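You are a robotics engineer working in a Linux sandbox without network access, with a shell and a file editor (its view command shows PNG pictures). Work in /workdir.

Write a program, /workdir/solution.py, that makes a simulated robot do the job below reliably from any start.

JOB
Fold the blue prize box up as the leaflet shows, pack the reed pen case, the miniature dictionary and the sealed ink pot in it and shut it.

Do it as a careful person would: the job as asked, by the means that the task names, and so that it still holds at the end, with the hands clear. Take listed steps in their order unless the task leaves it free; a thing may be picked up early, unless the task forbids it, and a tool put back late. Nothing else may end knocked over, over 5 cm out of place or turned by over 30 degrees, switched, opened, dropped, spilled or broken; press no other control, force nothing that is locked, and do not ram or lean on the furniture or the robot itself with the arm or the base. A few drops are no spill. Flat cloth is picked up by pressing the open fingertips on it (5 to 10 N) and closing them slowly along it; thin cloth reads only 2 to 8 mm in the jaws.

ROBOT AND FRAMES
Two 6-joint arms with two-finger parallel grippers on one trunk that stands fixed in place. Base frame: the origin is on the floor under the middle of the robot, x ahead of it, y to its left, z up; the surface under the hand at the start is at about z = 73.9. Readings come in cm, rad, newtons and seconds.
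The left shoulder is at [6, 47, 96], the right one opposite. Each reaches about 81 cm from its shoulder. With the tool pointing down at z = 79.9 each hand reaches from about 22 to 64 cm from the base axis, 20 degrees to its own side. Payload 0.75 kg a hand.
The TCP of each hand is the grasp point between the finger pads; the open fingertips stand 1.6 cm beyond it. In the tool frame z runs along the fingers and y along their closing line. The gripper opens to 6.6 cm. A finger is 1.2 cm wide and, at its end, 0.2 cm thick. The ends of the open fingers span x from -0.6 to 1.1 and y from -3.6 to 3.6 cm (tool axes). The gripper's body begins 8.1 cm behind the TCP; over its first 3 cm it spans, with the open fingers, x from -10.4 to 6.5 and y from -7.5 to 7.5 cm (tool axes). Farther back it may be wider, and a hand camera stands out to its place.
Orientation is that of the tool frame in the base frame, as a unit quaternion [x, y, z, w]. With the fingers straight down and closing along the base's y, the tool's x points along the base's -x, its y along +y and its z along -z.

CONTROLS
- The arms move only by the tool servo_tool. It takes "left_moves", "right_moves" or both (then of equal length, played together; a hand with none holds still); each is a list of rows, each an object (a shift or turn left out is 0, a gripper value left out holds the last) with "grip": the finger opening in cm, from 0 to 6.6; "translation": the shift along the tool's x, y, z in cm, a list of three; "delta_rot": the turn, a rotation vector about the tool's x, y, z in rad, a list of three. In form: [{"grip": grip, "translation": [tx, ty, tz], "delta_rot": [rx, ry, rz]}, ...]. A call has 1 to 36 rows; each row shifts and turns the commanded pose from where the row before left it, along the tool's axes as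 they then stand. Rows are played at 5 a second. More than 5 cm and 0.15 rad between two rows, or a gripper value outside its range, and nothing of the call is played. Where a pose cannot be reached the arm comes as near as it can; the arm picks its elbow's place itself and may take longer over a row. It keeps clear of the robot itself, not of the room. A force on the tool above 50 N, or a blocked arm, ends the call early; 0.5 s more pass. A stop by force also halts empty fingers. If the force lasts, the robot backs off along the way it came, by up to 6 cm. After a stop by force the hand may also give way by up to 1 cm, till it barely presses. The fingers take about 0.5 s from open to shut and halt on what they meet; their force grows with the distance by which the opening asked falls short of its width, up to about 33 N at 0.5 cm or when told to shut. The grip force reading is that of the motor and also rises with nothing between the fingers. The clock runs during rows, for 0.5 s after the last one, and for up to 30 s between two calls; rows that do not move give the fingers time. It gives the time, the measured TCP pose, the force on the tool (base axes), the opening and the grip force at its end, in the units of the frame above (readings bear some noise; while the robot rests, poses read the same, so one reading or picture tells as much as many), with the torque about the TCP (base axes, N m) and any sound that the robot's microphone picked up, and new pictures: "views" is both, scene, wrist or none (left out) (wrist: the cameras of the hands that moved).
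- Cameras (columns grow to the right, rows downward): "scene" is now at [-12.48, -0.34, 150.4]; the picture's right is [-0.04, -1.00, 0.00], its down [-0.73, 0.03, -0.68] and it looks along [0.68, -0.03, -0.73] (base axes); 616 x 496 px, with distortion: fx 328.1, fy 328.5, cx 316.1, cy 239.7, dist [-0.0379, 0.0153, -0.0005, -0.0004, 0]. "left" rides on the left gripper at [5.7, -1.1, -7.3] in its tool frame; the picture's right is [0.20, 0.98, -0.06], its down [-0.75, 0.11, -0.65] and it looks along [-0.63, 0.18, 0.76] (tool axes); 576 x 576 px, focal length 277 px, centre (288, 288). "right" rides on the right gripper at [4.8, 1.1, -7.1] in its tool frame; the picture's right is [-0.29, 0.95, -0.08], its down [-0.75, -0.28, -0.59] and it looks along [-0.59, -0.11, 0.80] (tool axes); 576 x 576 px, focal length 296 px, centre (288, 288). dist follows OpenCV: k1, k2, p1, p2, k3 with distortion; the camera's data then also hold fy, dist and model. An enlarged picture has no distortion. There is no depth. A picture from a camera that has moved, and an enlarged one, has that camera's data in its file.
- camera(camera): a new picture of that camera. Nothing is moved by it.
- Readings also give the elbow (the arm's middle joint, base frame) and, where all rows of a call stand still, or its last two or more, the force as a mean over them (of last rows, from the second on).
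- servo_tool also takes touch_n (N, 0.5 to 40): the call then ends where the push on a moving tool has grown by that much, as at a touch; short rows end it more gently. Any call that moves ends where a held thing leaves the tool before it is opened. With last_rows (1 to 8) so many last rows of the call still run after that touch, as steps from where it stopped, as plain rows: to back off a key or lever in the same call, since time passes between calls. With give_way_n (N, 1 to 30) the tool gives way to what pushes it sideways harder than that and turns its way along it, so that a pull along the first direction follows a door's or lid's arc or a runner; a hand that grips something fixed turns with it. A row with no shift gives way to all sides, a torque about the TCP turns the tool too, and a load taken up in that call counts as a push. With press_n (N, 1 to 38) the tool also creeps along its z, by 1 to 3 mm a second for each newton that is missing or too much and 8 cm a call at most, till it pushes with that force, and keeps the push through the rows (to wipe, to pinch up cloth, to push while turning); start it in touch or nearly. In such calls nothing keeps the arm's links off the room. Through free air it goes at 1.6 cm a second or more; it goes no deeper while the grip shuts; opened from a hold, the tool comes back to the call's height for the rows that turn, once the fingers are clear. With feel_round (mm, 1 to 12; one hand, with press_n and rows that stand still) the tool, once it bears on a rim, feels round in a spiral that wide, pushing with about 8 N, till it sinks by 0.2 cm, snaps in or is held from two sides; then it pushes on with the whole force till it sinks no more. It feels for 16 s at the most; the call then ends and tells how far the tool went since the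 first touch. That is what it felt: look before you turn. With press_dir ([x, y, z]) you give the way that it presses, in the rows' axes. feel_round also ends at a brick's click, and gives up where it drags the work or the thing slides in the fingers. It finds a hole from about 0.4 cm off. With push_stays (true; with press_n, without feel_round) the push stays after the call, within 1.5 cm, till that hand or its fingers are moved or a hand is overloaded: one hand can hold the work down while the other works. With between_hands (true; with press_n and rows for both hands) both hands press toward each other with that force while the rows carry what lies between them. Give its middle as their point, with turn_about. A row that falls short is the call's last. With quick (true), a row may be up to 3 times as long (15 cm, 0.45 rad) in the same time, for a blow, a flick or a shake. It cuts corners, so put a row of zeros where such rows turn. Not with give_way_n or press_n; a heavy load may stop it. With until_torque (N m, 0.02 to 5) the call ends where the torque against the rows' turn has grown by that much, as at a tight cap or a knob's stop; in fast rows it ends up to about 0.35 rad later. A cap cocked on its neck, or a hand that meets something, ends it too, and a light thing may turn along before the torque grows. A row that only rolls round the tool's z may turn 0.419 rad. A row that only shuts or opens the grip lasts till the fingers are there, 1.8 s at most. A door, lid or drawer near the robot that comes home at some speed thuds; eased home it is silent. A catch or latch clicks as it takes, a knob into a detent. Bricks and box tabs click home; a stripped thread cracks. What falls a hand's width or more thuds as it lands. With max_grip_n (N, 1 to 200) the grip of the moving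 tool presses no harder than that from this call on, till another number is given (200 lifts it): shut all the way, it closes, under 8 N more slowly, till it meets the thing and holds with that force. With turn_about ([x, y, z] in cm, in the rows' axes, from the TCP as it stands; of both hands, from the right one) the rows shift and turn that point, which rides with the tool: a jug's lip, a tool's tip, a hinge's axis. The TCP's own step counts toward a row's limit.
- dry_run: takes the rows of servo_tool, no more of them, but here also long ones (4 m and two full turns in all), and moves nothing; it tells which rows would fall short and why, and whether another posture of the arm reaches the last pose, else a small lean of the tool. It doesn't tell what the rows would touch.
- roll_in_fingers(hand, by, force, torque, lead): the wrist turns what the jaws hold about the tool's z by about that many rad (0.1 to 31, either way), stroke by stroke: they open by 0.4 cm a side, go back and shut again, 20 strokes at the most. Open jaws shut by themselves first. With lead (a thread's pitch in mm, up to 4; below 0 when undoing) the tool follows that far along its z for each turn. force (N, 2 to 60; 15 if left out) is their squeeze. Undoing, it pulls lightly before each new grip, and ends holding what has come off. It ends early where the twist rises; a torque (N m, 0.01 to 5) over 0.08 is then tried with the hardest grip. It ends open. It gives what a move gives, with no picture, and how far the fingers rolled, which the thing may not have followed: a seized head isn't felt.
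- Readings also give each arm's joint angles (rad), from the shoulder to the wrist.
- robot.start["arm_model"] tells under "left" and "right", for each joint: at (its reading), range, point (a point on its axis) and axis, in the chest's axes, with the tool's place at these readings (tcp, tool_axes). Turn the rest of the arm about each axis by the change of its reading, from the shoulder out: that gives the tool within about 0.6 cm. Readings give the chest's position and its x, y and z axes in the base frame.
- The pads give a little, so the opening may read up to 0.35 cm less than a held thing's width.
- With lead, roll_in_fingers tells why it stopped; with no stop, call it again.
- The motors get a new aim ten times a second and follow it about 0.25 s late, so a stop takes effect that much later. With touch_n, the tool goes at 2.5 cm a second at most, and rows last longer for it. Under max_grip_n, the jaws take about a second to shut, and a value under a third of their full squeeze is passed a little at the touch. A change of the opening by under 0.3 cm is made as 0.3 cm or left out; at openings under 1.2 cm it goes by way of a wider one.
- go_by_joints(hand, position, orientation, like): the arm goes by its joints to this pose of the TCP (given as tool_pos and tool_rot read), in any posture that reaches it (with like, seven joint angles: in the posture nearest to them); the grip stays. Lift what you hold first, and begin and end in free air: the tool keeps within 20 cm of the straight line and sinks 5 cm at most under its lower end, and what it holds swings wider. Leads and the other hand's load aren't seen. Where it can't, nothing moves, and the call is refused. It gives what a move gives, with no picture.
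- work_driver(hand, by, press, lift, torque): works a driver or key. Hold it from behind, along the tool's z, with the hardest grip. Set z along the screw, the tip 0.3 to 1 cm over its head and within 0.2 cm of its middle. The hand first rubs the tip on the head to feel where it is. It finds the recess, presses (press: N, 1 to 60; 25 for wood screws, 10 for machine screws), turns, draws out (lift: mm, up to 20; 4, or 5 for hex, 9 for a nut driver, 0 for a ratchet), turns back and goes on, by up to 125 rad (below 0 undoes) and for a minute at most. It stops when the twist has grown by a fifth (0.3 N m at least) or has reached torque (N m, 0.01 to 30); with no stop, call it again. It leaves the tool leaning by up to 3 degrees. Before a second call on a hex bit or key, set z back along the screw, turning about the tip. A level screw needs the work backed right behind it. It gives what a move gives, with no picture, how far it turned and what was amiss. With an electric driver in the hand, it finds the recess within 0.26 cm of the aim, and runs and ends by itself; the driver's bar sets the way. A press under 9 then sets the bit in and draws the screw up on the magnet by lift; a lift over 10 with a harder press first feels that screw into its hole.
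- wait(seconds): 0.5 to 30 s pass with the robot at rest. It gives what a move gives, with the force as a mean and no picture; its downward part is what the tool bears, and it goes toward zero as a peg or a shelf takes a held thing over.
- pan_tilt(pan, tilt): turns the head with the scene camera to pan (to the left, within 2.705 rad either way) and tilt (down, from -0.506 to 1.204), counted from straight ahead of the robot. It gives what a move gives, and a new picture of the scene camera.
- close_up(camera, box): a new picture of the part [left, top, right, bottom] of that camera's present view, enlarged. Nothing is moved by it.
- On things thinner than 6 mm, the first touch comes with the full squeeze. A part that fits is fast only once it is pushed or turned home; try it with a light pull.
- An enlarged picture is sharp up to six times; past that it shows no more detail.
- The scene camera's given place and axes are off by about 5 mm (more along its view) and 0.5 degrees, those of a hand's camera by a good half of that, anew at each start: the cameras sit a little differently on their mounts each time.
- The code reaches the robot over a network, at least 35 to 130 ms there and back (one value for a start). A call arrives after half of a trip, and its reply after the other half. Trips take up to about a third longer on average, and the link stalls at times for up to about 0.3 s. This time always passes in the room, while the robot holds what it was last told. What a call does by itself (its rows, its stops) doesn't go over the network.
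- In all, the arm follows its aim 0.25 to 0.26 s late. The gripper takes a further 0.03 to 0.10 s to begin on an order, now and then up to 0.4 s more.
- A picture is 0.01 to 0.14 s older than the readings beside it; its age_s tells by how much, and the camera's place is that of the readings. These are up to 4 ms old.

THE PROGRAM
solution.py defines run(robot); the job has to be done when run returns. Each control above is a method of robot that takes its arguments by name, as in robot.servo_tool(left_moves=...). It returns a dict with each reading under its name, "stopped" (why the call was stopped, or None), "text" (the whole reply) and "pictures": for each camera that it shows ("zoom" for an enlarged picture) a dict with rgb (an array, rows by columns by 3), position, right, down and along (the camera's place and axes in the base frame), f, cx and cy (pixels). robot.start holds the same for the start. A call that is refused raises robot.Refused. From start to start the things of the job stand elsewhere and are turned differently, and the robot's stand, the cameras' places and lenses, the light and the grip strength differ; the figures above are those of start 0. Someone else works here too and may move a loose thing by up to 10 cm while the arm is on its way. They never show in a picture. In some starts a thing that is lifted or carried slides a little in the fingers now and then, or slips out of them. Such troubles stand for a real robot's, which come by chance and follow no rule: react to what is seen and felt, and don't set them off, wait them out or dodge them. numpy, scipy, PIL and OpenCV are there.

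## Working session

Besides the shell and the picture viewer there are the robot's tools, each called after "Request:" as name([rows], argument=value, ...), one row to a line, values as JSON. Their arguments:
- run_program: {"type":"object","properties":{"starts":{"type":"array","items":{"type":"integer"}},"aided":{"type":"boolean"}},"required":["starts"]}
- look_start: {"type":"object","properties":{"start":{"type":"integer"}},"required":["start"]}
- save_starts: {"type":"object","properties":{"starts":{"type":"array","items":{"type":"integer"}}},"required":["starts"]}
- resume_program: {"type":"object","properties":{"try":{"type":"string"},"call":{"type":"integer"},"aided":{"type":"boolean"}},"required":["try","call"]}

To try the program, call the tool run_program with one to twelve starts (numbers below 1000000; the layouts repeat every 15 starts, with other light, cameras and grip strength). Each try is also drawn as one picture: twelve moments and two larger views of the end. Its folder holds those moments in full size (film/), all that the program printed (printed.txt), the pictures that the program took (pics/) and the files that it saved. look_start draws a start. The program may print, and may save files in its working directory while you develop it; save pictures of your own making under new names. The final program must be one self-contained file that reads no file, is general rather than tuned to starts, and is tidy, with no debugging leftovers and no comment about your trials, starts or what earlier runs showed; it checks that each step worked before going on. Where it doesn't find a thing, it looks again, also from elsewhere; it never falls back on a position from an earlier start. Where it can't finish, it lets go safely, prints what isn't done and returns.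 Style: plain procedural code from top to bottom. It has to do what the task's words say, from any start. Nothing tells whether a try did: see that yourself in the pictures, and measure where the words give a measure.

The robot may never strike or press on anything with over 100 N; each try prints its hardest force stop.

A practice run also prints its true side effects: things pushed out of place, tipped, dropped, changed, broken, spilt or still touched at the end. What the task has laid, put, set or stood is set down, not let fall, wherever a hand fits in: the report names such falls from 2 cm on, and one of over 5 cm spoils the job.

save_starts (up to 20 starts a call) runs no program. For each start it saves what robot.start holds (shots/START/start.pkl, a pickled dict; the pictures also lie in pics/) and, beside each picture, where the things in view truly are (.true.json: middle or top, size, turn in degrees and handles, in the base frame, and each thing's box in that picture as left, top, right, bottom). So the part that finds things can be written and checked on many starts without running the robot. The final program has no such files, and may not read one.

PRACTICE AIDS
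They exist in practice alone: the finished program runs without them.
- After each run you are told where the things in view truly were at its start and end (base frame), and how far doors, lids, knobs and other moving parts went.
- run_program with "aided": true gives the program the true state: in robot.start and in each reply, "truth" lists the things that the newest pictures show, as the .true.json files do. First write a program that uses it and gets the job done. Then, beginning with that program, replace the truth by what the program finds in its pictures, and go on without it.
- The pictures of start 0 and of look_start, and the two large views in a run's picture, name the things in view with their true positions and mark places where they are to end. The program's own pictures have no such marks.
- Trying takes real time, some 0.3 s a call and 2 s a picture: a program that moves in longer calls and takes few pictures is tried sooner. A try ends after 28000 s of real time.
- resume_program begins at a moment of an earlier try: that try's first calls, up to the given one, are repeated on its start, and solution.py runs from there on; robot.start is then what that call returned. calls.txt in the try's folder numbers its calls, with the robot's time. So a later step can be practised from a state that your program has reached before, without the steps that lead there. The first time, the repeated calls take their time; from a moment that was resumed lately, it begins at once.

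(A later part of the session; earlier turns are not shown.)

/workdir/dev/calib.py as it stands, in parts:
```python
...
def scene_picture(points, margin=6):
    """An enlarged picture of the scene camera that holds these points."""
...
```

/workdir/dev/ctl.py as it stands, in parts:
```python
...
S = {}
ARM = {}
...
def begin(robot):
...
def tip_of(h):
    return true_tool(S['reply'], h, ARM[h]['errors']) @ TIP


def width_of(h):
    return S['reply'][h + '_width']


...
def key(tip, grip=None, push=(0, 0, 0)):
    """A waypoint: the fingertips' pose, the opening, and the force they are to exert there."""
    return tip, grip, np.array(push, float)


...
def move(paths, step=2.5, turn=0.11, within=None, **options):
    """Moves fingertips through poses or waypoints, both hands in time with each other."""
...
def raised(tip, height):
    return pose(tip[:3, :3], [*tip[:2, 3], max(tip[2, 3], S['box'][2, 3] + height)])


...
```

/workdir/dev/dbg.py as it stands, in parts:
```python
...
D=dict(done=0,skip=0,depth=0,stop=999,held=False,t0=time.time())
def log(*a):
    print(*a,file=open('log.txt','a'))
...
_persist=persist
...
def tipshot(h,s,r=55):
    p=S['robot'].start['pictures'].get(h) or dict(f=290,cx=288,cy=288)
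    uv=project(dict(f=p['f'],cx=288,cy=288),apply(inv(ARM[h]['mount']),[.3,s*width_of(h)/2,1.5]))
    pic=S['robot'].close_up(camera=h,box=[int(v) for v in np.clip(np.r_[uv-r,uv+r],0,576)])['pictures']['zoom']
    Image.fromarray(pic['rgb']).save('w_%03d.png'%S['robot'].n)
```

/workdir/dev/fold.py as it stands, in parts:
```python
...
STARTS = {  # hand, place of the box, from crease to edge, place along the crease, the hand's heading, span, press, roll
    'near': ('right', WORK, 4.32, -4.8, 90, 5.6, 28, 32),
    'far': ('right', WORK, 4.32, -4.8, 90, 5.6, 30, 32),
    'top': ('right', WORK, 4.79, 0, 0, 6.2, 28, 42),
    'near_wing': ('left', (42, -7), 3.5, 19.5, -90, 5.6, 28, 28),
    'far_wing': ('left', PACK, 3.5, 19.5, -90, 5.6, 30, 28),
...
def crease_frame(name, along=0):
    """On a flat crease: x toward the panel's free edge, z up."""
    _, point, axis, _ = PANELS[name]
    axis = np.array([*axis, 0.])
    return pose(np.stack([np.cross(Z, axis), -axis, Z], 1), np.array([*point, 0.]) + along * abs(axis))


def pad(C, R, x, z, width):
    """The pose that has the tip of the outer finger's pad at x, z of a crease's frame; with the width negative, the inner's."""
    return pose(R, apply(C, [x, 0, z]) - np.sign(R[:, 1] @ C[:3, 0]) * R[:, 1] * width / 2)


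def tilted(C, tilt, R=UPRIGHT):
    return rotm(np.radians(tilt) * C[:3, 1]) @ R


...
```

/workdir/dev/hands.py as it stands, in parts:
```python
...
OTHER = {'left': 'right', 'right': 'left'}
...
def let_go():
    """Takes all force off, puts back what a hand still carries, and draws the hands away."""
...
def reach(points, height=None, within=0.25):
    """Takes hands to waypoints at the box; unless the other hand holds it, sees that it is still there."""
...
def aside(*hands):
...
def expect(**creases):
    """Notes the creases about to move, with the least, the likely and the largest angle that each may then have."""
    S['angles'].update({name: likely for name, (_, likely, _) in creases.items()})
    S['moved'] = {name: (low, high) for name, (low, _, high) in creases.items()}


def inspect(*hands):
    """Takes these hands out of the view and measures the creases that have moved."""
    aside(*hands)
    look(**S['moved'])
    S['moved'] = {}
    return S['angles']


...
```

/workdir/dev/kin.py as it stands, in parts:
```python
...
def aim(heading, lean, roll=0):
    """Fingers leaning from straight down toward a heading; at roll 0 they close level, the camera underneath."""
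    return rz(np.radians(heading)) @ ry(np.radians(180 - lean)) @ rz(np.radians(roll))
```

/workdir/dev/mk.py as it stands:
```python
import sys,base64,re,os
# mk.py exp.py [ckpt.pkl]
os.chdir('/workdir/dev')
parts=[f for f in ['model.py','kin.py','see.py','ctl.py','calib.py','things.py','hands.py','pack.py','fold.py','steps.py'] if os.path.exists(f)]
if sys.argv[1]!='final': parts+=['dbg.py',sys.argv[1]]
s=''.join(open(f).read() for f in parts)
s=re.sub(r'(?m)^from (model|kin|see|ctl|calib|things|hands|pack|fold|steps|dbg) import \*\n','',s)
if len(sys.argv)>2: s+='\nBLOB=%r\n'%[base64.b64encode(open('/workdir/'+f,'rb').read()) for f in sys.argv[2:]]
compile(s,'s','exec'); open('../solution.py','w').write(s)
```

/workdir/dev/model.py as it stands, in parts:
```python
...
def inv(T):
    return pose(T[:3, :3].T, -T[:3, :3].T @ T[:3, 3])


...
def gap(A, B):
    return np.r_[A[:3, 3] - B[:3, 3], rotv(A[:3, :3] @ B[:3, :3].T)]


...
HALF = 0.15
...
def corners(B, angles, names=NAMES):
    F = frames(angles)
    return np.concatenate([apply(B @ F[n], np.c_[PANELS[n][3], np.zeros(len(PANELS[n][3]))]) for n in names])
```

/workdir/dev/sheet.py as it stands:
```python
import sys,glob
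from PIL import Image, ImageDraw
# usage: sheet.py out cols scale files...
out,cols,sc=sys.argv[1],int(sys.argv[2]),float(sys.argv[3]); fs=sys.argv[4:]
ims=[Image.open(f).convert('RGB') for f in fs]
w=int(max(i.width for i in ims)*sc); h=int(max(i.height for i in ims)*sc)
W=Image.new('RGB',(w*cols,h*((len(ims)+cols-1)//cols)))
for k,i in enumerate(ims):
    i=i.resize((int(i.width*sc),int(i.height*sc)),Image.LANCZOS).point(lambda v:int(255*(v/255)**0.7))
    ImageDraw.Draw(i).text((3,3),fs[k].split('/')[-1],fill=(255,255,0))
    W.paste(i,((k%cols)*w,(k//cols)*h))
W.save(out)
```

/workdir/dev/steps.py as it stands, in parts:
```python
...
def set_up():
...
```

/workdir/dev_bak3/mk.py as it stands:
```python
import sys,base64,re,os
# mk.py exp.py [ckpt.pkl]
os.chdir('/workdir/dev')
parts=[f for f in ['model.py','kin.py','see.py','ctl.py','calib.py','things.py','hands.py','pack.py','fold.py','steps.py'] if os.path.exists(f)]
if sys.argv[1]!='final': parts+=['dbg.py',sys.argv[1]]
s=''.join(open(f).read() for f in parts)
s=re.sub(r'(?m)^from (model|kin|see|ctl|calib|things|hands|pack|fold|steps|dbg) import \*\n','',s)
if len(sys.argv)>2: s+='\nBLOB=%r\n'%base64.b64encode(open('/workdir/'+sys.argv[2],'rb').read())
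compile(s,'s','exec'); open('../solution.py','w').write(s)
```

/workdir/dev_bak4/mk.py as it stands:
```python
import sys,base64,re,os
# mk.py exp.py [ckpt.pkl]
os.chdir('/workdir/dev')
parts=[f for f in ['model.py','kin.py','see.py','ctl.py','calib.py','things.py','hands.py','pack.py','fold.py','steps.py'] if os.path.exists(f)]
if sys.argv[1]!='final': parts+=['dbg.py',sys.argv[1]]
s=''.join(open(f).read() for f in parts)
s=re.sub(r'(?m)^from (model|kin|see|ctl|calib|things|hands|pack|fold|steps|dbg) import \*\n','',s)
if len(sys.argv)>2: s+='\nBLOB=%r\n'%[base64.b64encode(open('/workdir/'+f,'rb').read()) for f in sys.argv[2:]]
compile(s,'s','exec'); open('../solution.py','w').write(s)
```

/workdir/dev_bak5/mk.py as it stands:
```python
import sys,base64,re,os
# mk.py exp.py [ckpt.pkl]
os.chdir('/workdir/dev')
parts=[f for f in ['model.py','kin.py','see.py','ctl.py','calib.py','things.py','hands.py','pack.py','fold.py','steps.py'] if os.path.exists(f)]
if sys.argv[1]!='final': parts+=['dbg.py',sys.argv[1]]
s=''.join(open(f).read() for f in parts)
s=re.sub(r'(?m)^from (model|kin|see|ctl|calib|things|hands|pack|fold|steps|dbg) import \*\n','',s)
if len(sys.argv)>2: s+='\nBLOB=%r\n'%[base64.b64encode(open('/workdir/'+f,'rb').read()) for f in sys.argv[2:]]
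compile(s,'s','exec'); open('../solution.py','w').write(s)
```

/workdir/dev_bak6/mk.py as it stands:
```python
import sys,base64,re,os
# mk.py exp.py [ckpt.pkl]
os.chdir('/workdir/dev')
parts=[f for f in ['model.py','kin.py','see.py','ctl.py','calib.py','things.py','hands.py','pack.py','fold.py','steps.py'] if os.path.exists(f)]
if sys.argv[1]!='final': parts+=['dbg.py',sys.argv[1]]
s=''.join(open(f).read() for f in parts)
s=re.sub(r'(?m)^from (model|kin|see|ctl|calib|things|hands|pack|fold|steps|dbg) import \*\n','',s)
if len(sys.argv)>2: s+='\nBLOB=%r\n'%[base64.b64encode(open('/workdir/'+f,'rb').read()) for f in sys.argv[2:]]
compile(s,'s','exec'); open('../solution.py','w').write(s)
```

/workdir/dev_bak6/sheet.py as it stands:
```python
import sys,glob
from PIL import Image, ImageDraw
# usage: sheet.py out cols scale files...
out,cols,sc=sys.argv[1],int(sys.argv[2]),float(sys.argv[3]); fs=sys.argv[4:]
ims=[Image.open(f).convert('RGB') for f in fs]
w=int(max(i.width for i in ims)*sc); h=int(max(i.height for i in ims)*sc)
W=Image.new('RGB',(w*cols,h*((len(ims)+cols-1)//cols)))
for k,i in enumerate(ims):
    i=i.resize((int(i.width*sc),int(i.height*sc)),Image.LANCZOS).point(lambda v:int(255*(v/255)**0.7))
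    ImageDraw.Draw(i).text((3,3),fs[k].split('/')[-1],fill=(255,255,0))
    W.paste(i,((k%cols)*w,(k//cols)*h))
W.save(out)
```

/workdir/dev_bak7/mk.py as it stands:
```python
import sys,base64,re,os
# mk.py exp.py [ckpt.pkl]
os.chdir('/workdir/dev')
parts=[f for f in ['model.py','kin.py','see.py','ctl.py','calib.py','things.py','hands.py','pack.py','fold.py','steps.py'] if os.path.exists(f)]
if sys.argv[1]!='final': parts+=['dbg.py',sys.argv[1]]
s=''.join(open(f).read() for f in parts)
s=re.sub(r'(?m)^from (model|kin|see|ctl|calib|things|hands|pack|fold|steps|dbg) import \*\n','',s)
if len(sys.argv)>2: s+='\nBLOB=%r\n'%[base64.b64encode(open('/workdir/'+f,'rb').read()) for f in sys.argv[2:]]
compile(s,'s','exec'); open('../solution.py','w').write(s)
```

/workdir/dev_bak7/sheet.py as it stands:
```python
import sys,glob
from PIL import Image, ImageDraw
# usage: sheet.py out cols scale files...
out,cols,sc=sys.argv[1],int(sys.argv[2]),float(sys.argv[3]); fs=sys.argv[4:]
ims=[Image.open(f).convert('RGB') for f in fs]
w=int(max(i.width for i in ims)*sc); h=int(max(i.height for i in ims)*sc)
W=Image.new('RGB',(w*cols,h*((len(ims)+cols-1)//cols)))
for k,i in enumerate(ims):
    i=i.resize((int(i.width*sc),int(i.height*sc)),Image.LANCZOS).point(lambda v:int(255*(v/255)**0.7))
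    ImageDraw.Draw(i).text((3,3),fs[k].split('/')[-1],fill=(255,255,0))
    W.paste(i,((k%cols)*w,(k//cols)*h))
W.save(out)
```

```bash
cd /workdir && cat dev/e5.py; echo; cat dev/e3.py; ls runs/098_start74/ck_{08,18,19}* runs/098_start82/ck_08*; sed -n 1,84p dev/kin.py
```

```text
D.update(steps=1,maxfail=2,held=True)
_w3=work
def work(p,*a,**o):
    if o.get('max_grip_n') and len(p['right'])>2:
        for k in p['right']: work({'right':[k]},*a,**o)
        return
    _w3(p,*a,**o)
    if ARM['right']['push'].any():
        h='right'; B=inv(S['box']); T=B@tip_of(h); G=B@ARM[h]['goal']; r=S['reply']
        tilt=lambda T:np.degrees(np.arcsin(T[2,1]))*-np.sign(T[0,1]*T[0,3])
        scene_picture(corners(S['box'],S['angles']),14); t=S['robot'].truth
        log(o.get('max_grip_n'),'tilt %.1f/%.1f'%(tilt(G),tilt(T)),'e',T[:3,3]-G[:3,3],'F',r[h+'_wrist_force'],'M',r[h+'_ft_torque'][1],'w',width_of(h),r[h+'_grasp_force'],'a',t['far' if T[0,3]>0 else 'near']['now'],t['floor']['centre'][:2])

def bench(name,sq=10.5,extra=0,lean=0,press=None,lasts=(-1,-4,-7),along=-3,first=5,blind=False):
    h, place, length, al, _, span, p0, roll = STARTS[name]; press=press or p0
    C = crease_frame(name, along if lean else -4.8)
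    rad=unit(((S['box']@C)[:3,3]-shoulder(h))*[1,1,0]); more=np.zeros(3)
    def at(tilt, z, grip, force, out=0):
        return key(pad(C, tilted(C, tilt, aim(90, lean, 180*(lean>0))), length - span - 0.1 + out, z+.5*abs(sin(lean)), 0.2 - span), grip, more-force*Z)
    tl=lambda:np.degrees(np.arcsin(tip_of(h)[2,1]))*-np.sign(tip_of(h)[:3,1]@(S['box']@C)[:3,0])
    _persist(slide_box, place, 3)
    aside(OTHER[h])
    reach({h: at(6, 1.5, 6.6, 0, 0.5 * span - 2.6)}, within=0.15); B=S['box'].copy()
    landing = [at(6, z, 6.6, force, 0.5 * span - 2.6) for z, force in ((0.85, 0), (0.5, 2))]
    work({h: landing + [at(6, 0.45, span, force) for force in (2, 2, 2, press/3, press/1.5, press)]}, 0.3); M=[]
    more=extra*(.55*rad-.83*Z)
    for tilt in np.arange(5, 4.9 if blind else -2, -1):
        work({h: [at(tilt, max(0.1 * tilt - 0.15, HALF), span, press)]})
        M.append((S['box'] @ C)[:3, 1] @ S['reply'][h + '_ft_torque'])
        if M[-1] > -.05 and tilt<5: break
    w0=width_of(h); t0=tl(); F=S['reply'][h+'_wrist_force']
    t1=1 if blind else tilt
    work({h: [at(a, max(.1*a-.15,HALF), 3, press) for a in np.linspace(tilt,t1,2)]}, max_grip_n=sq); w1=width_of(h); o=''; t0=3
    for last in lasts:
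        work({h: [at(a, 0.2, 3, press) for a in np.linspace(t1,last,3)[1:]]}, max_grip_n=sq); t1=last
        scene_picture(corners(S['box'],S['angles']),14); o+=' %s(%.1f)/%.2f'%(S['robot'].fresh.get(name,{}).get('now'),(t0-tl())*(w1+.1)/length,width_of(h))
        if width_of(h)<4.4: break
    move({h: [key(tip_of(h), 3, -press * k * Z) for k in (0.7, 0.4)] + [key(tip_of(h), min(width_of(h) + 0.4, 6.6))] * 2})
    move({h: [raised(tip_of(h), 4)]}, 0.7, max_grip_n=200)
    inspect(h); d=gap(S['box'],B); a=S['robot'].truth[name]['now']
    if a>.3:
        reach({h:key(pad(C,aim(90,20,180),3,1.5,0),0)},within=1); work({h:[key(pad(C,aim(90,20,180),3,.4,0),0,-6*Z)]},.5); inspect(h)
    return '%.1f M%s F%s w %.2f %.2f |%s | rest %s>%s moved %.1f %.1f'%(tilt,np.round(M[-2:],2),np.round(F),w0,w1,o,a,S['robot'].truth[name]['now'],d[0],np.degrees(d[5]))
def run(robot):
    begin(robot)
    for a in TRIALS:
        try: log('BENCH',a,bench(NAME,**a))
        except RuntimeError as e: log('BENCH',a,e); let_go(); look()
NAME='far'
TRIALS=[{},{},dict(sq=7.5),dict(sq=13),dict(extra=-4),dict(extra=3),{}]
runs/098_start74/ck_08_112.pkl
runs/098_start74/ck_18_348.pkl
runs/098_start74/ck_19_426.pkl
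runs/098_start82/ck_08_91.pkl
from model import *
# ---------------------------------------------------------------- the arms

SIDE = {'left': 1, 'right': -1}
LOW = np.array([-3.054, -1.815, 0.035, -3.054, -1.833, -3.054])
HIGH = np.array([3.054, 1.222, 3.107, 3.054, 2.199, 3.054])
LINKS = np.array([[0, 0, 0], [5.96, 0, 30], [0, 0, 20], [0, 0, 10], [0, 0, 10.47], [0, 0, 9.5]])
WEIGHTS = np.array([0, 0.078, 0.032, 0.04, 0.04, 0.03])
STIFFNESS = np.array([190, 265, 227, 78, 37, 10.4])
TIP = pose(None, [0.3, 0, 1.78])


def shoulder(h):
    return np.array([6., 47 * SIDE[h], 96])


def chain(h, q):
    """The tool's pose, the joints' axes and points, and gravity's torque on each joint."""
    R, p, axes, points = np.eye(3), shoulder(h), [], []
    for j in range(6):
        pitch = j in (1, 2, 4)
        axes.append(R[:, 1 if pitch else 2])
        points.append(p)
        R = R @ (ry(q[j]) if pitch else rz(q[j]))
        p = p + R @ LINKS[j]
    axes, points = np.array(axes), np.array(points)
    middles = (points + np.r_[points[1:], [p]]) / 2
    levers = np.array([WEIGHTS[j:] @ (middles[j:] - points[j]) for j in range(6)])
    return pose(R, p), axes, points, axes[:, 1] * levers[:, 0] - axes[:, 0] * levers[:, 1]


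def fk(h, q):
    return chain(h, q)[0]


def spare(h, tip):
    """How much farther out the wrist could go for this pose of the fingertips."""
    w = apply(tip, [-0.3, 0, -21.75]) - shoulder(h)
    farthest = 30.1 + np.sqrt(max(900 - (w[2] - 5.4) ** 2, 0)) if w[2] < 5.4 else np.sqrt(60.3 ** 2 - w[2] ** 2)
    return farthest - 0.4 - np.hypot(*w[:2])


def ik(h, T, like=None):
    upper, kink = np.hypot(5.96, 30), np.arctan2(5.96, 30)
    w = apply(T, [0, 0, -19.97]) - shoulder(h)
    bend = np.arccos(np.clip((w @ w - upper ** 2 - 900) / (60 * upper), -1, 1))
    waist = np.arctan2(w[1], w[0])
    lift = np.arctan2(np.hypot(*w[:2]), w[2]) - np.arctan2(30 * np.sin(bend), upper + 30 * np.cos(bend)) - kink
    M = (rz(waist) @ ry(lift + bend + kink)).T @ T[:3, :3]
    q = np.array([waist, lift, bend + kink, np.arctan2(M[1, 2], M[0, 2]), np.arccos(np.clip(M[2, 2], -1, 1)),
                  np.arctan2(M[2, 1], -M[2, 0])])
    if like is None:
        return q
    ways = [like + (v - like + np.pi) % (2 * np.pi) - np.pi for v in (q, q * [1, 1, 1, 1, -1, 1] + [0, 0, 0, np.pi, 0, np.pi])]
    return min(ways, key=lambda v: abs(v - like).sum())


def joints(reply, h):
    s = -SIDE[h]
    return np.array(reply[h + '_joint angles'])[[0, 1, 3, 4, 5, 6]] * [s, 1, 1, s, 1, s]


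def read_tool(reply, h):
    return pose(Rot.from_quat(reply[h + '_tool_rot']).as_matrix(), reply[h + '_tool_pos'])


def joint_errors(h, q, errors):
    """errors: six zero offsets, then the sag of shoulder, elbow and wrist under load, then the last joint's play."""
    load = chain(h, q)[3]
    return errors[:6] + load * errors[[6, 6, 7, 8, 8, 8]] + np.r_[np.zeros(5), errors[9] * np.tanh(10 * fk(h, q)[2, 1])]


def true_tool(reply, h, errors):
    q = joints(reply, h)
    T = fk(h, q + joint_errors(h, q, errors))
    T[:3, 3] += np.array(reply[h + '_tool_pos']) - fk(h, q)[:3, 3]
    return T


def aim(heading, lean, roll=0):
    """Fingers leaning from straight down toward a heading; at roll 0 they close level, the camera underneath."""
    return rz(np.radians(heading)) @ ry(np.radians(180 - lean)) @ rz(np.radians(roll))
```

```bash
cd /workdir && cat > dev/e5.py <<'E'
D.update(steps=1,maxfail=2,held=True)
_w3=work; _sf=start_fold
def start_fold(name):
    D['name']=name; return _sf(name)
def work(p,*a,**o):
    name=D.get('name'); h=list(p)[0]
    if o.get('max_grip_n',200)<100 and len(p[h])>2:
        for k in p[h]: work({h:[k]},*a,**o)
        return
    _w3(p,*a,**o)
    if name and ARM[h]['push'][2]<-15:
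        B=inv(S['box']@crease_frame(name,STARTS[name][3])); T=B@tip_of(h); G=B@ARM[h]['goal']; r=S['reply']
        tilt=lambda T:-np.degrees(np.arcsin(T[2,1]))*np.sign(T[0,1])
        if width_of(h)<4: return
        scene_picture(corners(S['box'],S['angles']),14); t=S['robot'].truth
        log(o.get('max_grip_n'),'tilt %.1f/%.1f'%(tilt(G),tilt(T)),'e',T[:3,3]-G[:3,3],'F',(B[:3,:3]@r[h+'_wrist_force']).round(),'M %.2f'%(B[:3,:3]@r[h+'_ft_torque'])[1],'w',width_of(h),r[h+'_grasp_force'],'a',t[name]['now'],'?'*(name not in S['robot'].fresh),t['floor']['centre'][:2],t['floor']['yaw'])
        if D.get('shots') and -8<tilt(G)<3.5: tipshot(h,np.sign(T[0,1]),40)
D['shots']=1
E
python3 dev/mk.py e5.py runs/098_start74/ck_{08,18,19}* runs/098_start82/ck_08*
```

```text
(no output)
```

Request:
resume_program(try="098_start74", call=112, aided=true)

```text
start 74: the program ran to its end; ended at 256 s after 78 calls; force stops 0; side effects: none; picture: runs/099_start74/film.png
truly, at the start (base frame, cm): blue prize box middle [45.2, 6.4, 73.2], turned 16.0 degrees; reed pen case middle [38.4, 48.3, 74.2], turned -32.0 degrees; blue prize box inside top [45.2, 6.5, 73.4], turned 16.0 degrees; miniature dictionary middle [61.3, -4.9, 74.4], turned -68.0 degrees; sealed ink pot middle [40.0, -21.0, 74.9], turned -70.0 degrees; blue prize box lid middle [40.5, 22.8, 73.2], turned to -0.0 degrees (shut 90.0, open 0.0); blue prize box left lid wing middle [31.0, 20.4, 73.2], turned to 0.0 degrees (shut 90.0, open 0.0); blue prize box back wall middle [42.8, 14.9, 73.2], turned to -0.0 degrees (shut 90.0, open 0.0); blue prize box left back ear middle [32.4, 11.8, 73.2], turned to 0.0 degrees (shut 90.0, open 0.0); blue prize box lid flap middle [38.4, 30.4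, 73.2], turned to 0.0 degrees (shut 90.0, open 0.0); blue prize box right lid wing middle [49.9, 25.8, 73.2], turned to 0.0 degrees (shut 90.0, open 0.0); blue prize box left side middle [34.8, 3.4, 73.2], turned to 0.0 degrees (shut 90.0, open 0.0); blue prize box right back ear middle [53.2, 17.8, 73.2], turned to 0.0 degrees (shut 90.0, open 0.0); blue prize box left front ear middle [37.3, -5.3, 73.2], turned to -0.0 degrees (shut 90.0, open 0.0); blue prize box right side middle [55.6, 9.3, 73.2], turned to 0.0 degrees (shut 90.0, open 0.0); blue prize box front wall middle [47.6, -2.1, 73.2], turned to -0.0 degrees (shut 90.0, open 0.0)
truly, at the end (base frame, cm): blue prize box middle [38.8, -8.8, 73.3], turned 0.0 degrees; reed pen case middle [38.4, 48.3, 74.2], turned -32.0 degrees; blue prize box inside top [38.8, -8.6, 73.4], turned 0.0 degrees; miniature dictionary middle [51.0, -35.9, 74.4], turned -90.0 degrees; sealed ink pot middle [41.4, -37.2, 74.9], turned -90.0 degrees; blue prize box inner wall middle [38.9, -22.6, 73.3], turned to 0.0 degrees (shut 90.0, open 0.0); blue prize box wall top middle [38.9, -20.1, 73.3], turned to -0.0 degrees (shut 90.0, open 0.0); blue prize box front wall middle [38.9, -17.6, 73.3], turned to 0.0 degrees (shut 90.0, open 0.0); blue prize box left front ear middle [28.1, -17.9, 73.3], turned to 0.0 degrees (shut 90.0, open 0.0); blue prize box right front ear middle [49.7, -17.8, 73.3], turned to 0.0 degrees (shut 90.0, open 0.0); blue prize box left side middle [28.0, -8.8, 73.3], turned to 0.0 degrees (shut 90.0, open 0.0); blue prize box right side middle [49.6, -8.7, 73.3], turned to 0.0 degrees (shut 90.0, open 0.0); blue prize box back wall middle [38.8, 0.0, 73.3], turned to -0.0 degrees (shut 90.0, open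 0.0); wooden spindle middle [41.8, -60.8, 81.9], turned -71.0 degrees; blue prize box left back ear middle [28.0, -0.1, 73.3], turned to 0.0 degrees (shut 90.0, open 0.0); blue prize box right back ear middle [49.6, 0.0, 73.3], turned to 0.0 degrees (shut 90.0, open 0.0)
truly, parts that move: blue prize box lid turns from 90 (shut) to 0 (open) degrees: -0 at the start, -0 to -0 on the way, 0 at the end; blue prize box left lid wing turns from 90 (shut) to 0 (open) degrees: 0 at the start, 0 to 0 on the way, 0 at the end; blue prize box back wall turns from 90 (shut) to 0 (open) degrees: -0 at the start, -0 to -0 on the way, -0 at the end; blue prize box left back ear turns from 90 (shut) to 0 (open) degrees: 0 at the start, 0 to 0 on the way, 0 at the end; blue prize box lid flap turns from 90 (shut) to 0 (open) degrees: 0 at the start, 0 to 0 on the way, -0 at the end; blue prize box right lid wing turns from 90 (shut) to 0 (open) degrees: 0 at the start, 0 to 0 on the way, 0 at the end; blue prize box left side turns from 90 (shut) to 0 (open) degrees: 0 at the start, 0 to 12.3 on the way, 0 at the end; blue prize box right back ear turns from 90 (shut) to 0 (open) degrees: 0 at the start, 0 to 0 on the way, 0 at the end
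failed start_fold near 151
failed start_fold near 189
```

Request:
resume_program(try="098_start82", call=91, aided=true)

```text
start 82: the program ran to its end; ended at 212 s after 77 calls; force stops 0; side effects: none; picture: runs/100_start82/film.png
truly, at the start (base frame, cm): blue prize box middle [44.2, -18.8, 75.0], turned 4.0 degrees; reed pen case middle [47.4, 19.0, 75.9], turned 10.0 degrees; blue prize box inside top [44.2, -18.6, 75.1], turned 4.0 degrees; miniature dictionary middle [53.6, -39.7, 76.2], turned -66.0 degrees; sealed ink pot middle [45.1, -41.8, 76.5], turned -88.0 degrees; blue prize box left lid wing middle [33.3, -2.0, 75.0], turned to 0.0 degrees (shut 90.0, open 0.0); blue prize box left back ear middle [32.9, -10.7, 75.0], turned to 0.0 degrees (shut 90.0, open 0.0); blue prize box lid middle [43.1, -1.7, 75.0], turned to -0.0 degrees (shut 90.0, open 0.0); blue prize box lid flap middle [42.6, 6.2, 75.0], turned to 0.0 degrees (shut 90.0, open 0.0); blue prize box back wall middle [43.6, -9.9, 75.0], turned to -0.0 degrees (shut 90.0, open 0.0); blue prize box left side middle [33.4, -19.5, 75.0], turned to 0.0 degrees (shut 90.0, open 0.0); blue prize box right lid wing middle [52.9, -0.8, 75.0], turned to 0.0 degrees (shut 90.0, open 0.0); blue prize box inner wall middle [45.1, -32.5, 75.0], turned to 0.0 degrees (shut 90.0, open 0.0); blue prize box right back ear middle [54.4, -9.3, 75.0], turned to 0.0 degrees (shut 90.0, open 0.0); blue prize box wall top middle [45.0, -30.0, 75.0], turned to -0.0 degrees (shut 90.0, open 0.0); blue prize box left front ear middle [34.0, -28.5, 75.0], turned to -0.0 degrees (shut 90.0, open 0.0)
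truly, at the end (base frame, cm): blue prize box middle [40.1, -9.0, 75.0], turned 1.0 degrees; reed pen case middle [47.0, 31.1, 75.9], turned 1.0 degrees; blue prize box inside top [40.1, -8.8, 75.2], turned 1.0 degrees; miniature dictionary middle [53.6, -39.7, 76.2], turned -66.0 degrees; sealed ink pot middle [45.1, -41.8, 76.5], turned -88.0 degrees; blue prize box inner wall middle [40.3, -22.7, 75.0], turned to 0.0 degrees (shut 90.0, open 0.0); blue prize box wall top middle [40.3, -20.3, 75.0], turned to -0.0 degrees (shut 90.0, open 0.0); blue prize box front wall middle [40.2, -17.8, 75.0], turned to 0.0 degrees (shut 90.0, open 0.0); blue prize box left front ear middle [29.4, -18.1, 75.1], turned to 0.0 degrees (shut 90.0, open 0.0); blue prize box right front ear middle [51.0, -17.9, 75.0], turned to 0.0 degrees (shut 90.0, open 0.0); blue prize box left side middle [29.3, -9.1, 75.1], turned to 3.3 degrees (shut 90.0, open 0.0); blue prize box right side middle [51.0, -8.9, 75.0], turned to 0.0 degrees (shut 90.0, open 0.0); blue prize box back wall middle [40.0, -0.1, 75.0], turned to -0.0 degrees (shut 90.0, open 0.0); blue prize box left back ear middle [29.3, -0.3, 75.1], turned to 0.0 degrees (shut 90.0, open 0.0); blue prize box right back ear middle [50.8, -0.1, 75.0], turned to 0.0 degrees (shut 90.0, open 0.0); blue prize box lid flap middle [39.9, 16.0, 75.0], turned to -0.0 degrees (shut 90.0, open 0.0)
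truly, parts that move: blue prize box left lid wing turns from 90 (shut) to 0 (open) degrees: 0 at the start, 0 to 0 on the way, 0 at the end; blue prize box left back ear turns from 90 (shut) to 0 (open) degrees: 0 at the start, 0 to 0 on the way, 0 at the end; blue prize box lid turns from 90 (shut) to 0 (open) degrees: -0 at the start, -0 to -0 on the way, 0 at the end; blue prize box lid flap turns from 90 (shut) to 0 (open) degrees: 0 at the start, 0 to 0 on the way, -0 at the end; blue prize box back wall turns from 90 (shut) to 0 (open) degrees: -0 at the start, -0 to -0 on the way, -0 at the end; blue prize box left side turns from 90 (shut) to 0 (open) degrees: 0 at the start, 0 to 19.1 on the way, 3.3 at the end; blue prize box right lid wing turns from 90 (shut) to 0 (open) degrees: 0 at the start, 0 to 0 on the way, 0 at the end; blue prize box inner wall turns from 90 (shut) to 0 (open) degrees: 0 at the start, 0 to 0 on the way, 0 at the end
failed start_fold near 125
failed start_fold near 167
```

```bash
cd /workdir && for r in $(ls runs | tail -2); do echo $r; cat runs/$r/log.txt | cut -c1-150; done
```

```text
099_start74
== 9 start_fold near #112 t181 real 109
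   look #114 d0.0 s0.95 (39.6 -8.7 -0.6)   
   look #120 d0.0 s0.91 (39.6 -8.7 -0.6)   
None tilt 6.0/5.6 e [ 0.22  0.36 -0.11] F [-2. -5. 31.] M -0.94 w 5.51 0.1 a 0.0  [39.1, -8.8] -1.0
None tilt 5.0/4.7 e [ 0.23  0.37 -0.1 ] F [ 0. -1. 22.] M -0.37 w 5.48 0.1 a 0.0  [39.1, -8.8] -1.0
None tilt 4.0/3.9 e [ 0.24  0.36 -0.08] F [-0. -2. 20.] M -0.46 w 5.48 0.1 a 0.0  [39.1, -8.8] -1.0
None tilt 3.0/2.9 e [ 0.25  0.41 -0.05] F [ 4.  1. 28.] M 0.93 w 5.56 0.1 a 0.0  [39.1, -8.8] -1.0
10.5 tilt 3.0/2.7 e [ 0.2   0.44 -0.03] F [ 1. -2. 27.] M 0.56 w 5.45 8.0 a 0.2  [39.1, -8.8] -1.0
10.5 tilt 2.0/2.1 e [ 0.21  0.44 -0.1 ] F [ 3.  1. 24.] M 0.91 w 5.43 8.6 a 1.0  [39.1, -8.8] -1.0
10.5 tilt -1.0/-1.0 e [ 0.22  0.39 -0.09] F [ 4.  3. 24.] M 0.85 w 5.43 8.2 a 5.1  [39.1, -8.8] -1.0
10.5 tilt -4.0/-3.7 e [ 0.21  0.4  -0.08] F [ 5.  4. 26.] M 0.86 w 5.4 7.7 a 8.7  [39.1, -8.8] -1.0
10.5 tilt -7.0/-7.0 e [ 0.18  0.35 -0.06] F [ 6.  6. 29.] M 0.81 w 5.4 8.3 a 12.3  [39.1, -8.8] -1.0
10.5 tilt -10.0/-9.5 e [-0.22  0.37 -0.18] F [ 2.  2. 23.] M 0.53 w 4.24 0.0 a 0.0  [38.9, -8.8] -1.0
   look #151 d0.1 s0.86 (39.5 -8.7 -0.6)   
   FAILED start_fold near
== 9 start_fold near #151 t218 real 152
   look #153 d0.0 s0.98 (39.5 -8.7 -0.7)   
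   look #158 d0.0 s0.98 (39.5 -8.7 -0.6)   
None tilt 6.0/5.7 e [ 0.17  0.3  -0.09] F [-1. -6. 28.] M -0.83 w 5.56 0.1 a 0.0  [39.0, -8.8] -1.0
None tilt 5.0/5.0 e [ 0.2   0.29 -0.07] F [ 1. -3. 22.] M -0.41 w 5.51 0.0 a 0.0  [39.0, -8.8] -1.0
None tilt 4.0/3.9 e [ 0.19  0.3  -0.1 ] F [ 1. -2. 25.] M -0.50 w 5.54 0.1 a 0.0  [39.0, -8.8] -1.0
None tilt 3.0/3.3 e [ 0.18  0.29 -0.08] F [ 4. -0. 25.] M 0.18 w 5.54 0.2 a 0.0  [39.0, -8.8] -1.0
7.5 tilt 3.0/3.0 e [ 0.2   0.38 -0.06] F [ 3.  1. 26.] M 0.77 w 5.51 7.6 a 0.1  [38.9, -8.8] 0.0
7.5 tilt 2.0/2.1 e [ 0.2   0.37 -0.11] F [ 4.  3. 26.] M 0.85 w 5.48 7.1 a 1.4  [38.9, -8.8] 0.0
7.5 tilt -1.0/-0.6 e [ 0.2   0.39 -0.12] F [ 4.  3. 25.] M 0.82 w 5.48 6.6 a 4.8  [38.9, -8.8] 0.0
7.5 tilt -4.0/-3.4 e [ 0.18  0.38 -0.11] F [ 6.  4. 26.] M 0.95 w 5.45 6.1 a 8.6  [38.9, -8.8] 0.0
7.5 tilt -7.0/-6.5 e [ 0.17  0.37 -0.07] F [ 8.  6. 29.] M 0.94 w 5.43 5.2 a 11.9  [38.9, -8.8] 0.0
7.5 tilt -10.0/-9.4 e [-0.32  0.33 -0.19] F [ 0.  3. 27.] M 0.36 w 4.16 0.1 a 0.0  [38.7, -8.8] 0.0
   look #189 d0.3 s0.87 (39.3 -8.6 0.4)   
   FAILED start_fold near
   failed #190  [38.8, -8.8] 0.0 
100_start82
== 9 start_fold near #91 t140 real 79
   look #93 d0.0 s0.98 (39.4 -9.3 0.4)   
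   look #99 d0.0 s0.98 (39.4 -9.3 0.4)   
None tilt 6.0/5.2 e [ 0.62  0.12 -0.32] F [ 5. -9. 22.] M 0.56 w 5.7 3.4 a 0.0  [39.4, -9.1] 1.0
None tilt 5.0/4.8 e [ 0.61  0.12 -0.24] F [ 9. -2. 23.] M 0.88 w 5.7 2.9 a 0.0  [39.4, -9.1] 1.0
None tilt 4.0/3.5 e [ 0.62  0.17 -0.11] F [11. -0. 25.] M 0.90 w 5.7 3.2 a 0.0  [39.4, -9.1] 1.0
10.5 tilt 4.0/3.5 e [ 0.61  0.16 -0.01] F [12.  4. 30.] M 0.21 w 5.66 8.9 a 0.0  [39.4, -9.1] 1.0
10.5 tilt 2.0/1.5 e [ 0.36  0.2  -0.04] F [ 8.  3. 29.] M 0.55 w 5.18 9.2 a 0.2  [39.4, -9.1] 1.0
10.5 tilt -1.0/-0.8 e [ 0.33  0.2  -0.06] F [ 9.  4. 30.] M 0.73 w 5.18 8.8 a 3.3  [39.4, -9.1] 1.0
10.5 tilt -4.0/-3.9 e [ 0.36  0.22 -0.08] F [10.  5. 28.] M 0.76 w 5.18 8.4 a 7.0  [39.4, -9.1] 1.0
10.5 tilt -7.0/-7.1 e [ 0.31  0.2  -0.08] F [ 8.  4. 31.] M 0.65 w 5.14 9.7 a 10.9  [39.4, -9.1] 1.0
   look #125 d0.4 s0.82 (39.8 -9.3 -0.2)   
   FAILED start_fold near
== 9 start_fold near #125 t172 real 109
   look #127 d0.0 s0.99 (39.8 -9.3 -0.2)   
   look #132 d0.0 s0.99 (39.8 -9.3 -0.2)   
None tilt 6.0/5.6 e [ 0.31  0.24 -0.02] F [ 0. -5. 23.] M -0.48 w 5.55 0.2 a 0.0  [39.8, -9.1] 0.0
None tilt 5.0/4.6 e [ 0.3   0.26 -0.01] F [ 3. -3. 22.] M -0.50 w 5.55 0.0 a 0.0  [39.8, -9.1] 0.0
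None tilt 4.0/3.6 e [ 0.29  0.26 -0.02] F [ 4. -1. 22.] M -0.46 w 5.59 0.1 a 0.0  [39.8, -9.1] 0.0
None tilt 3.0/2.8 e [ 0.25  0.26 -0.02] F [ 4. -1. 23.] M 0.13 w 5.59 0.0 a 0.0  [39.8, -9.1] 0.0
7.5 tilt 3.0/2.7 e [ 0.24  0.27 -0.02] F [ 4. -2. 26.] M 0.36 w 5.51 8.3 a 0.1  [39.7, -9.1] 0.0
7.5 tilt 2.0/2.0 e [ 0.23  0.33 -0.06] F [ 6.  1. 24.] M 0.73 w 5.51 7.9 a 1.1  [39.7, -9.0] 1.0
7.5 tilt -1.0/-0.6 e [ 0.26  0.34 -0.12] F [ 5.  2. 27.] M 0.89 w 5.51 7.8 a 4.6  [39.7, -9.0] 1.0
7.5 tilt -4.0/-3.7 e [ 0.24  0.34 -0.08] F [ 9.  4. 25.] M 0.81 w 5.48 7.4 a 8.6  [39.7, -9.0] 1.0
7.5 tilt -7.0/-6.7 e [ 0.21  0.32 -0.08] F [11.  7. 28.] M 0.84 w 5.48 6.4 a 12.4  [39.7, -9.0] 1.0
7.5 tilt -10.0/-9.6 e [ 0.07  0.3  -0.06] F [ 9.  7. 28.] M 0.83 w 5.44 5.4 a 16.2  [39.8, -9.0] 1.0
7.5 tilt -13.0/-12.0 e [-0.05  0.23 -0.1 ] F [11.  8. 29.] M 0.85 w 5.4 4.8 a 19.1  [39.9, -8.9] 1.0
   look #167 d0.4 s0.86 (40.1 -9.1 0.2) near=3  
   FAILED start_fold near
   failed #168  [40.1, -9.0] 1.0 
```

```bash
cd /workdir && grep -n "^HALF" dev/model.py; ls runs/099_start74/w_*; python3 dev/sheet.py /tmp/w.png 7 0.4 runs/099_start74/w_*
```

```text
76:HALF = 0.15
runs/099_start74/w_129.png
runs/099_start74/w_132.png
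runs/099_start74/w_135.png
runs/099_start74/w_138.png
runs/099_start74/w_141.png
runs/099_start74/w_144.png
runs/099_start74/w_167.png
runs/099_start74/w_170.png
runs/099_start74/w_173.png
runs/099_start74/w_176.png
runs/099_start74/w_179.png
runs/099_start74/w_182.png
```

View /tmp/w.png

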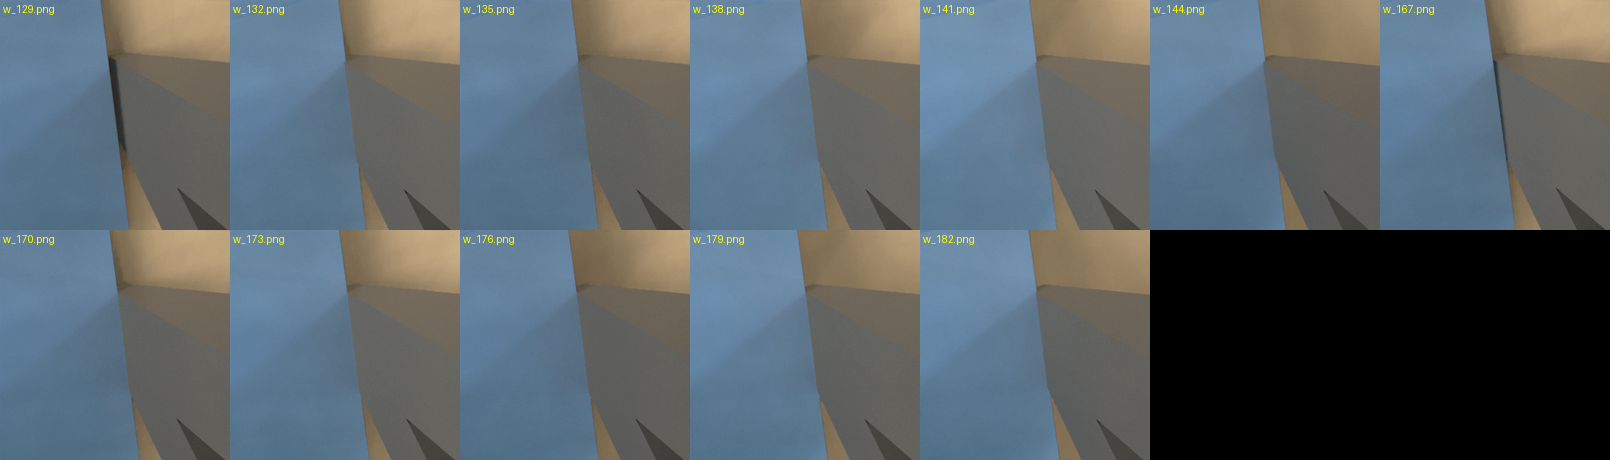

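```bash
cd /workdir && cat > dev/e3.py <<'E'
def bench(name,sq,stages):
    h, place, length, along, heading, span, press, roll = STARTS[name]
    C = crease_frame(name, along)
    def at(tilt, z, grip, force, out=0):
        return key(pad(C, tilted(C, tilt, aim(heading, 0)), length - span - 0.1 + out, z, 0.2 - span), grip, -force * Z)
    _persist(slide_box, place, 1.7 if along else 3)
    aside(OTHER[h])
    reach({h: at(6, 1.5, 6.6, 0, 0.5 * span - 2.6)}, within=0.15); B=S['box'].copy()
    expect(**{name: (0, 19*(len(stages)>1), 38)})
    landing = [at(6, z, 6.6, force, 0.5 * span - 2.6) for z, force in ((0.85, 0), (0.5, 2))]
    work({h: landing + [at(6, 0.45, span, force) for force in (2, 2, 2, 10, 20, press)]}, 0.3)
    for tilt in range(5, -2, -1):
        work({h: [at(tilt, max(0.1 * tilt - 0.15, HALF), span, press)]})
        if (S['box'] @ C)[:3, 1] @ S['reply'][h + '_ft_torque'] > -0.05 and tilt < 5: break
    o='t%d w%.2f'%(tilt,width_of(h))
    work({h: [at(tilt-d, HALF, 3, press) for d in (0,0,.5,1,1.5,2)]}, max_grip_n=sq); tilt-=2; o+=' %.2f/%.0f |'%(width_of(h),S['reply'][h+'_grasp_force'])
    for last, limit, relief in stages:
        press -= relief; last=max(last,-roll)
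        work({h: [at(a, 0.2, 3, press) for a in range(last, tilt, 3)][::-1] or [at(last,.2,3,press)]}, max_grip_n=min(sq, limit)); tilt = last
        scene_picture(corners(S['box'],S['angles']),14); t=S['robot'].fresh
        o+=' %s/%.2f/%.0f'%('%.0f'%(t[name]['now']+(name=='top')*t.get('inner',{}).get('now',0)) if name in t else '?',width_of(h),S['reply'][h+'_grasp_force'])
        if width_of(h) < span - 1.2: o+=' POP'; break
    move({h: [key(tip_of(h), 3, -press * k * Z) for k in (0.7, 0.4)] + [key(tip_of(h), width_of(h) + 0.4)] * 2})
    move({h: [raised(tip_of(h), 4)]}, 0.7, max_grip_n=200)
    inspect(h); d=gap(S['box'],B); t=S['robot'].truth; a=t[name]['now']+(name=='top')*t['inner']['now']
    log('BENCH',name,sq,o,'| rest %.0f moved %.1f'%(a,np.hypot(*d[:2])))
    return a
def attempt(*a):
    try: return bench(*a)
    except RuntimeError as e: log('BENCH',a[:2],str(e)[:80]); let_go(); inspect(); return 0
def run(robot):
    begin(robot); set_up()
    for name in STARTS:
        if name in ('near','far','far_wing'):
            for sq in (18,23): attempt(name,sq,[(-3,99,0)])
        for sq in (14,17,11):
            if attempt(name,sq,[(-7,99,0),(-13,99,0),(-22,99,3),(-60,10,6)])>9: break
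E
python3 dev/mk.py e3.py
```

```text
(no output)
```

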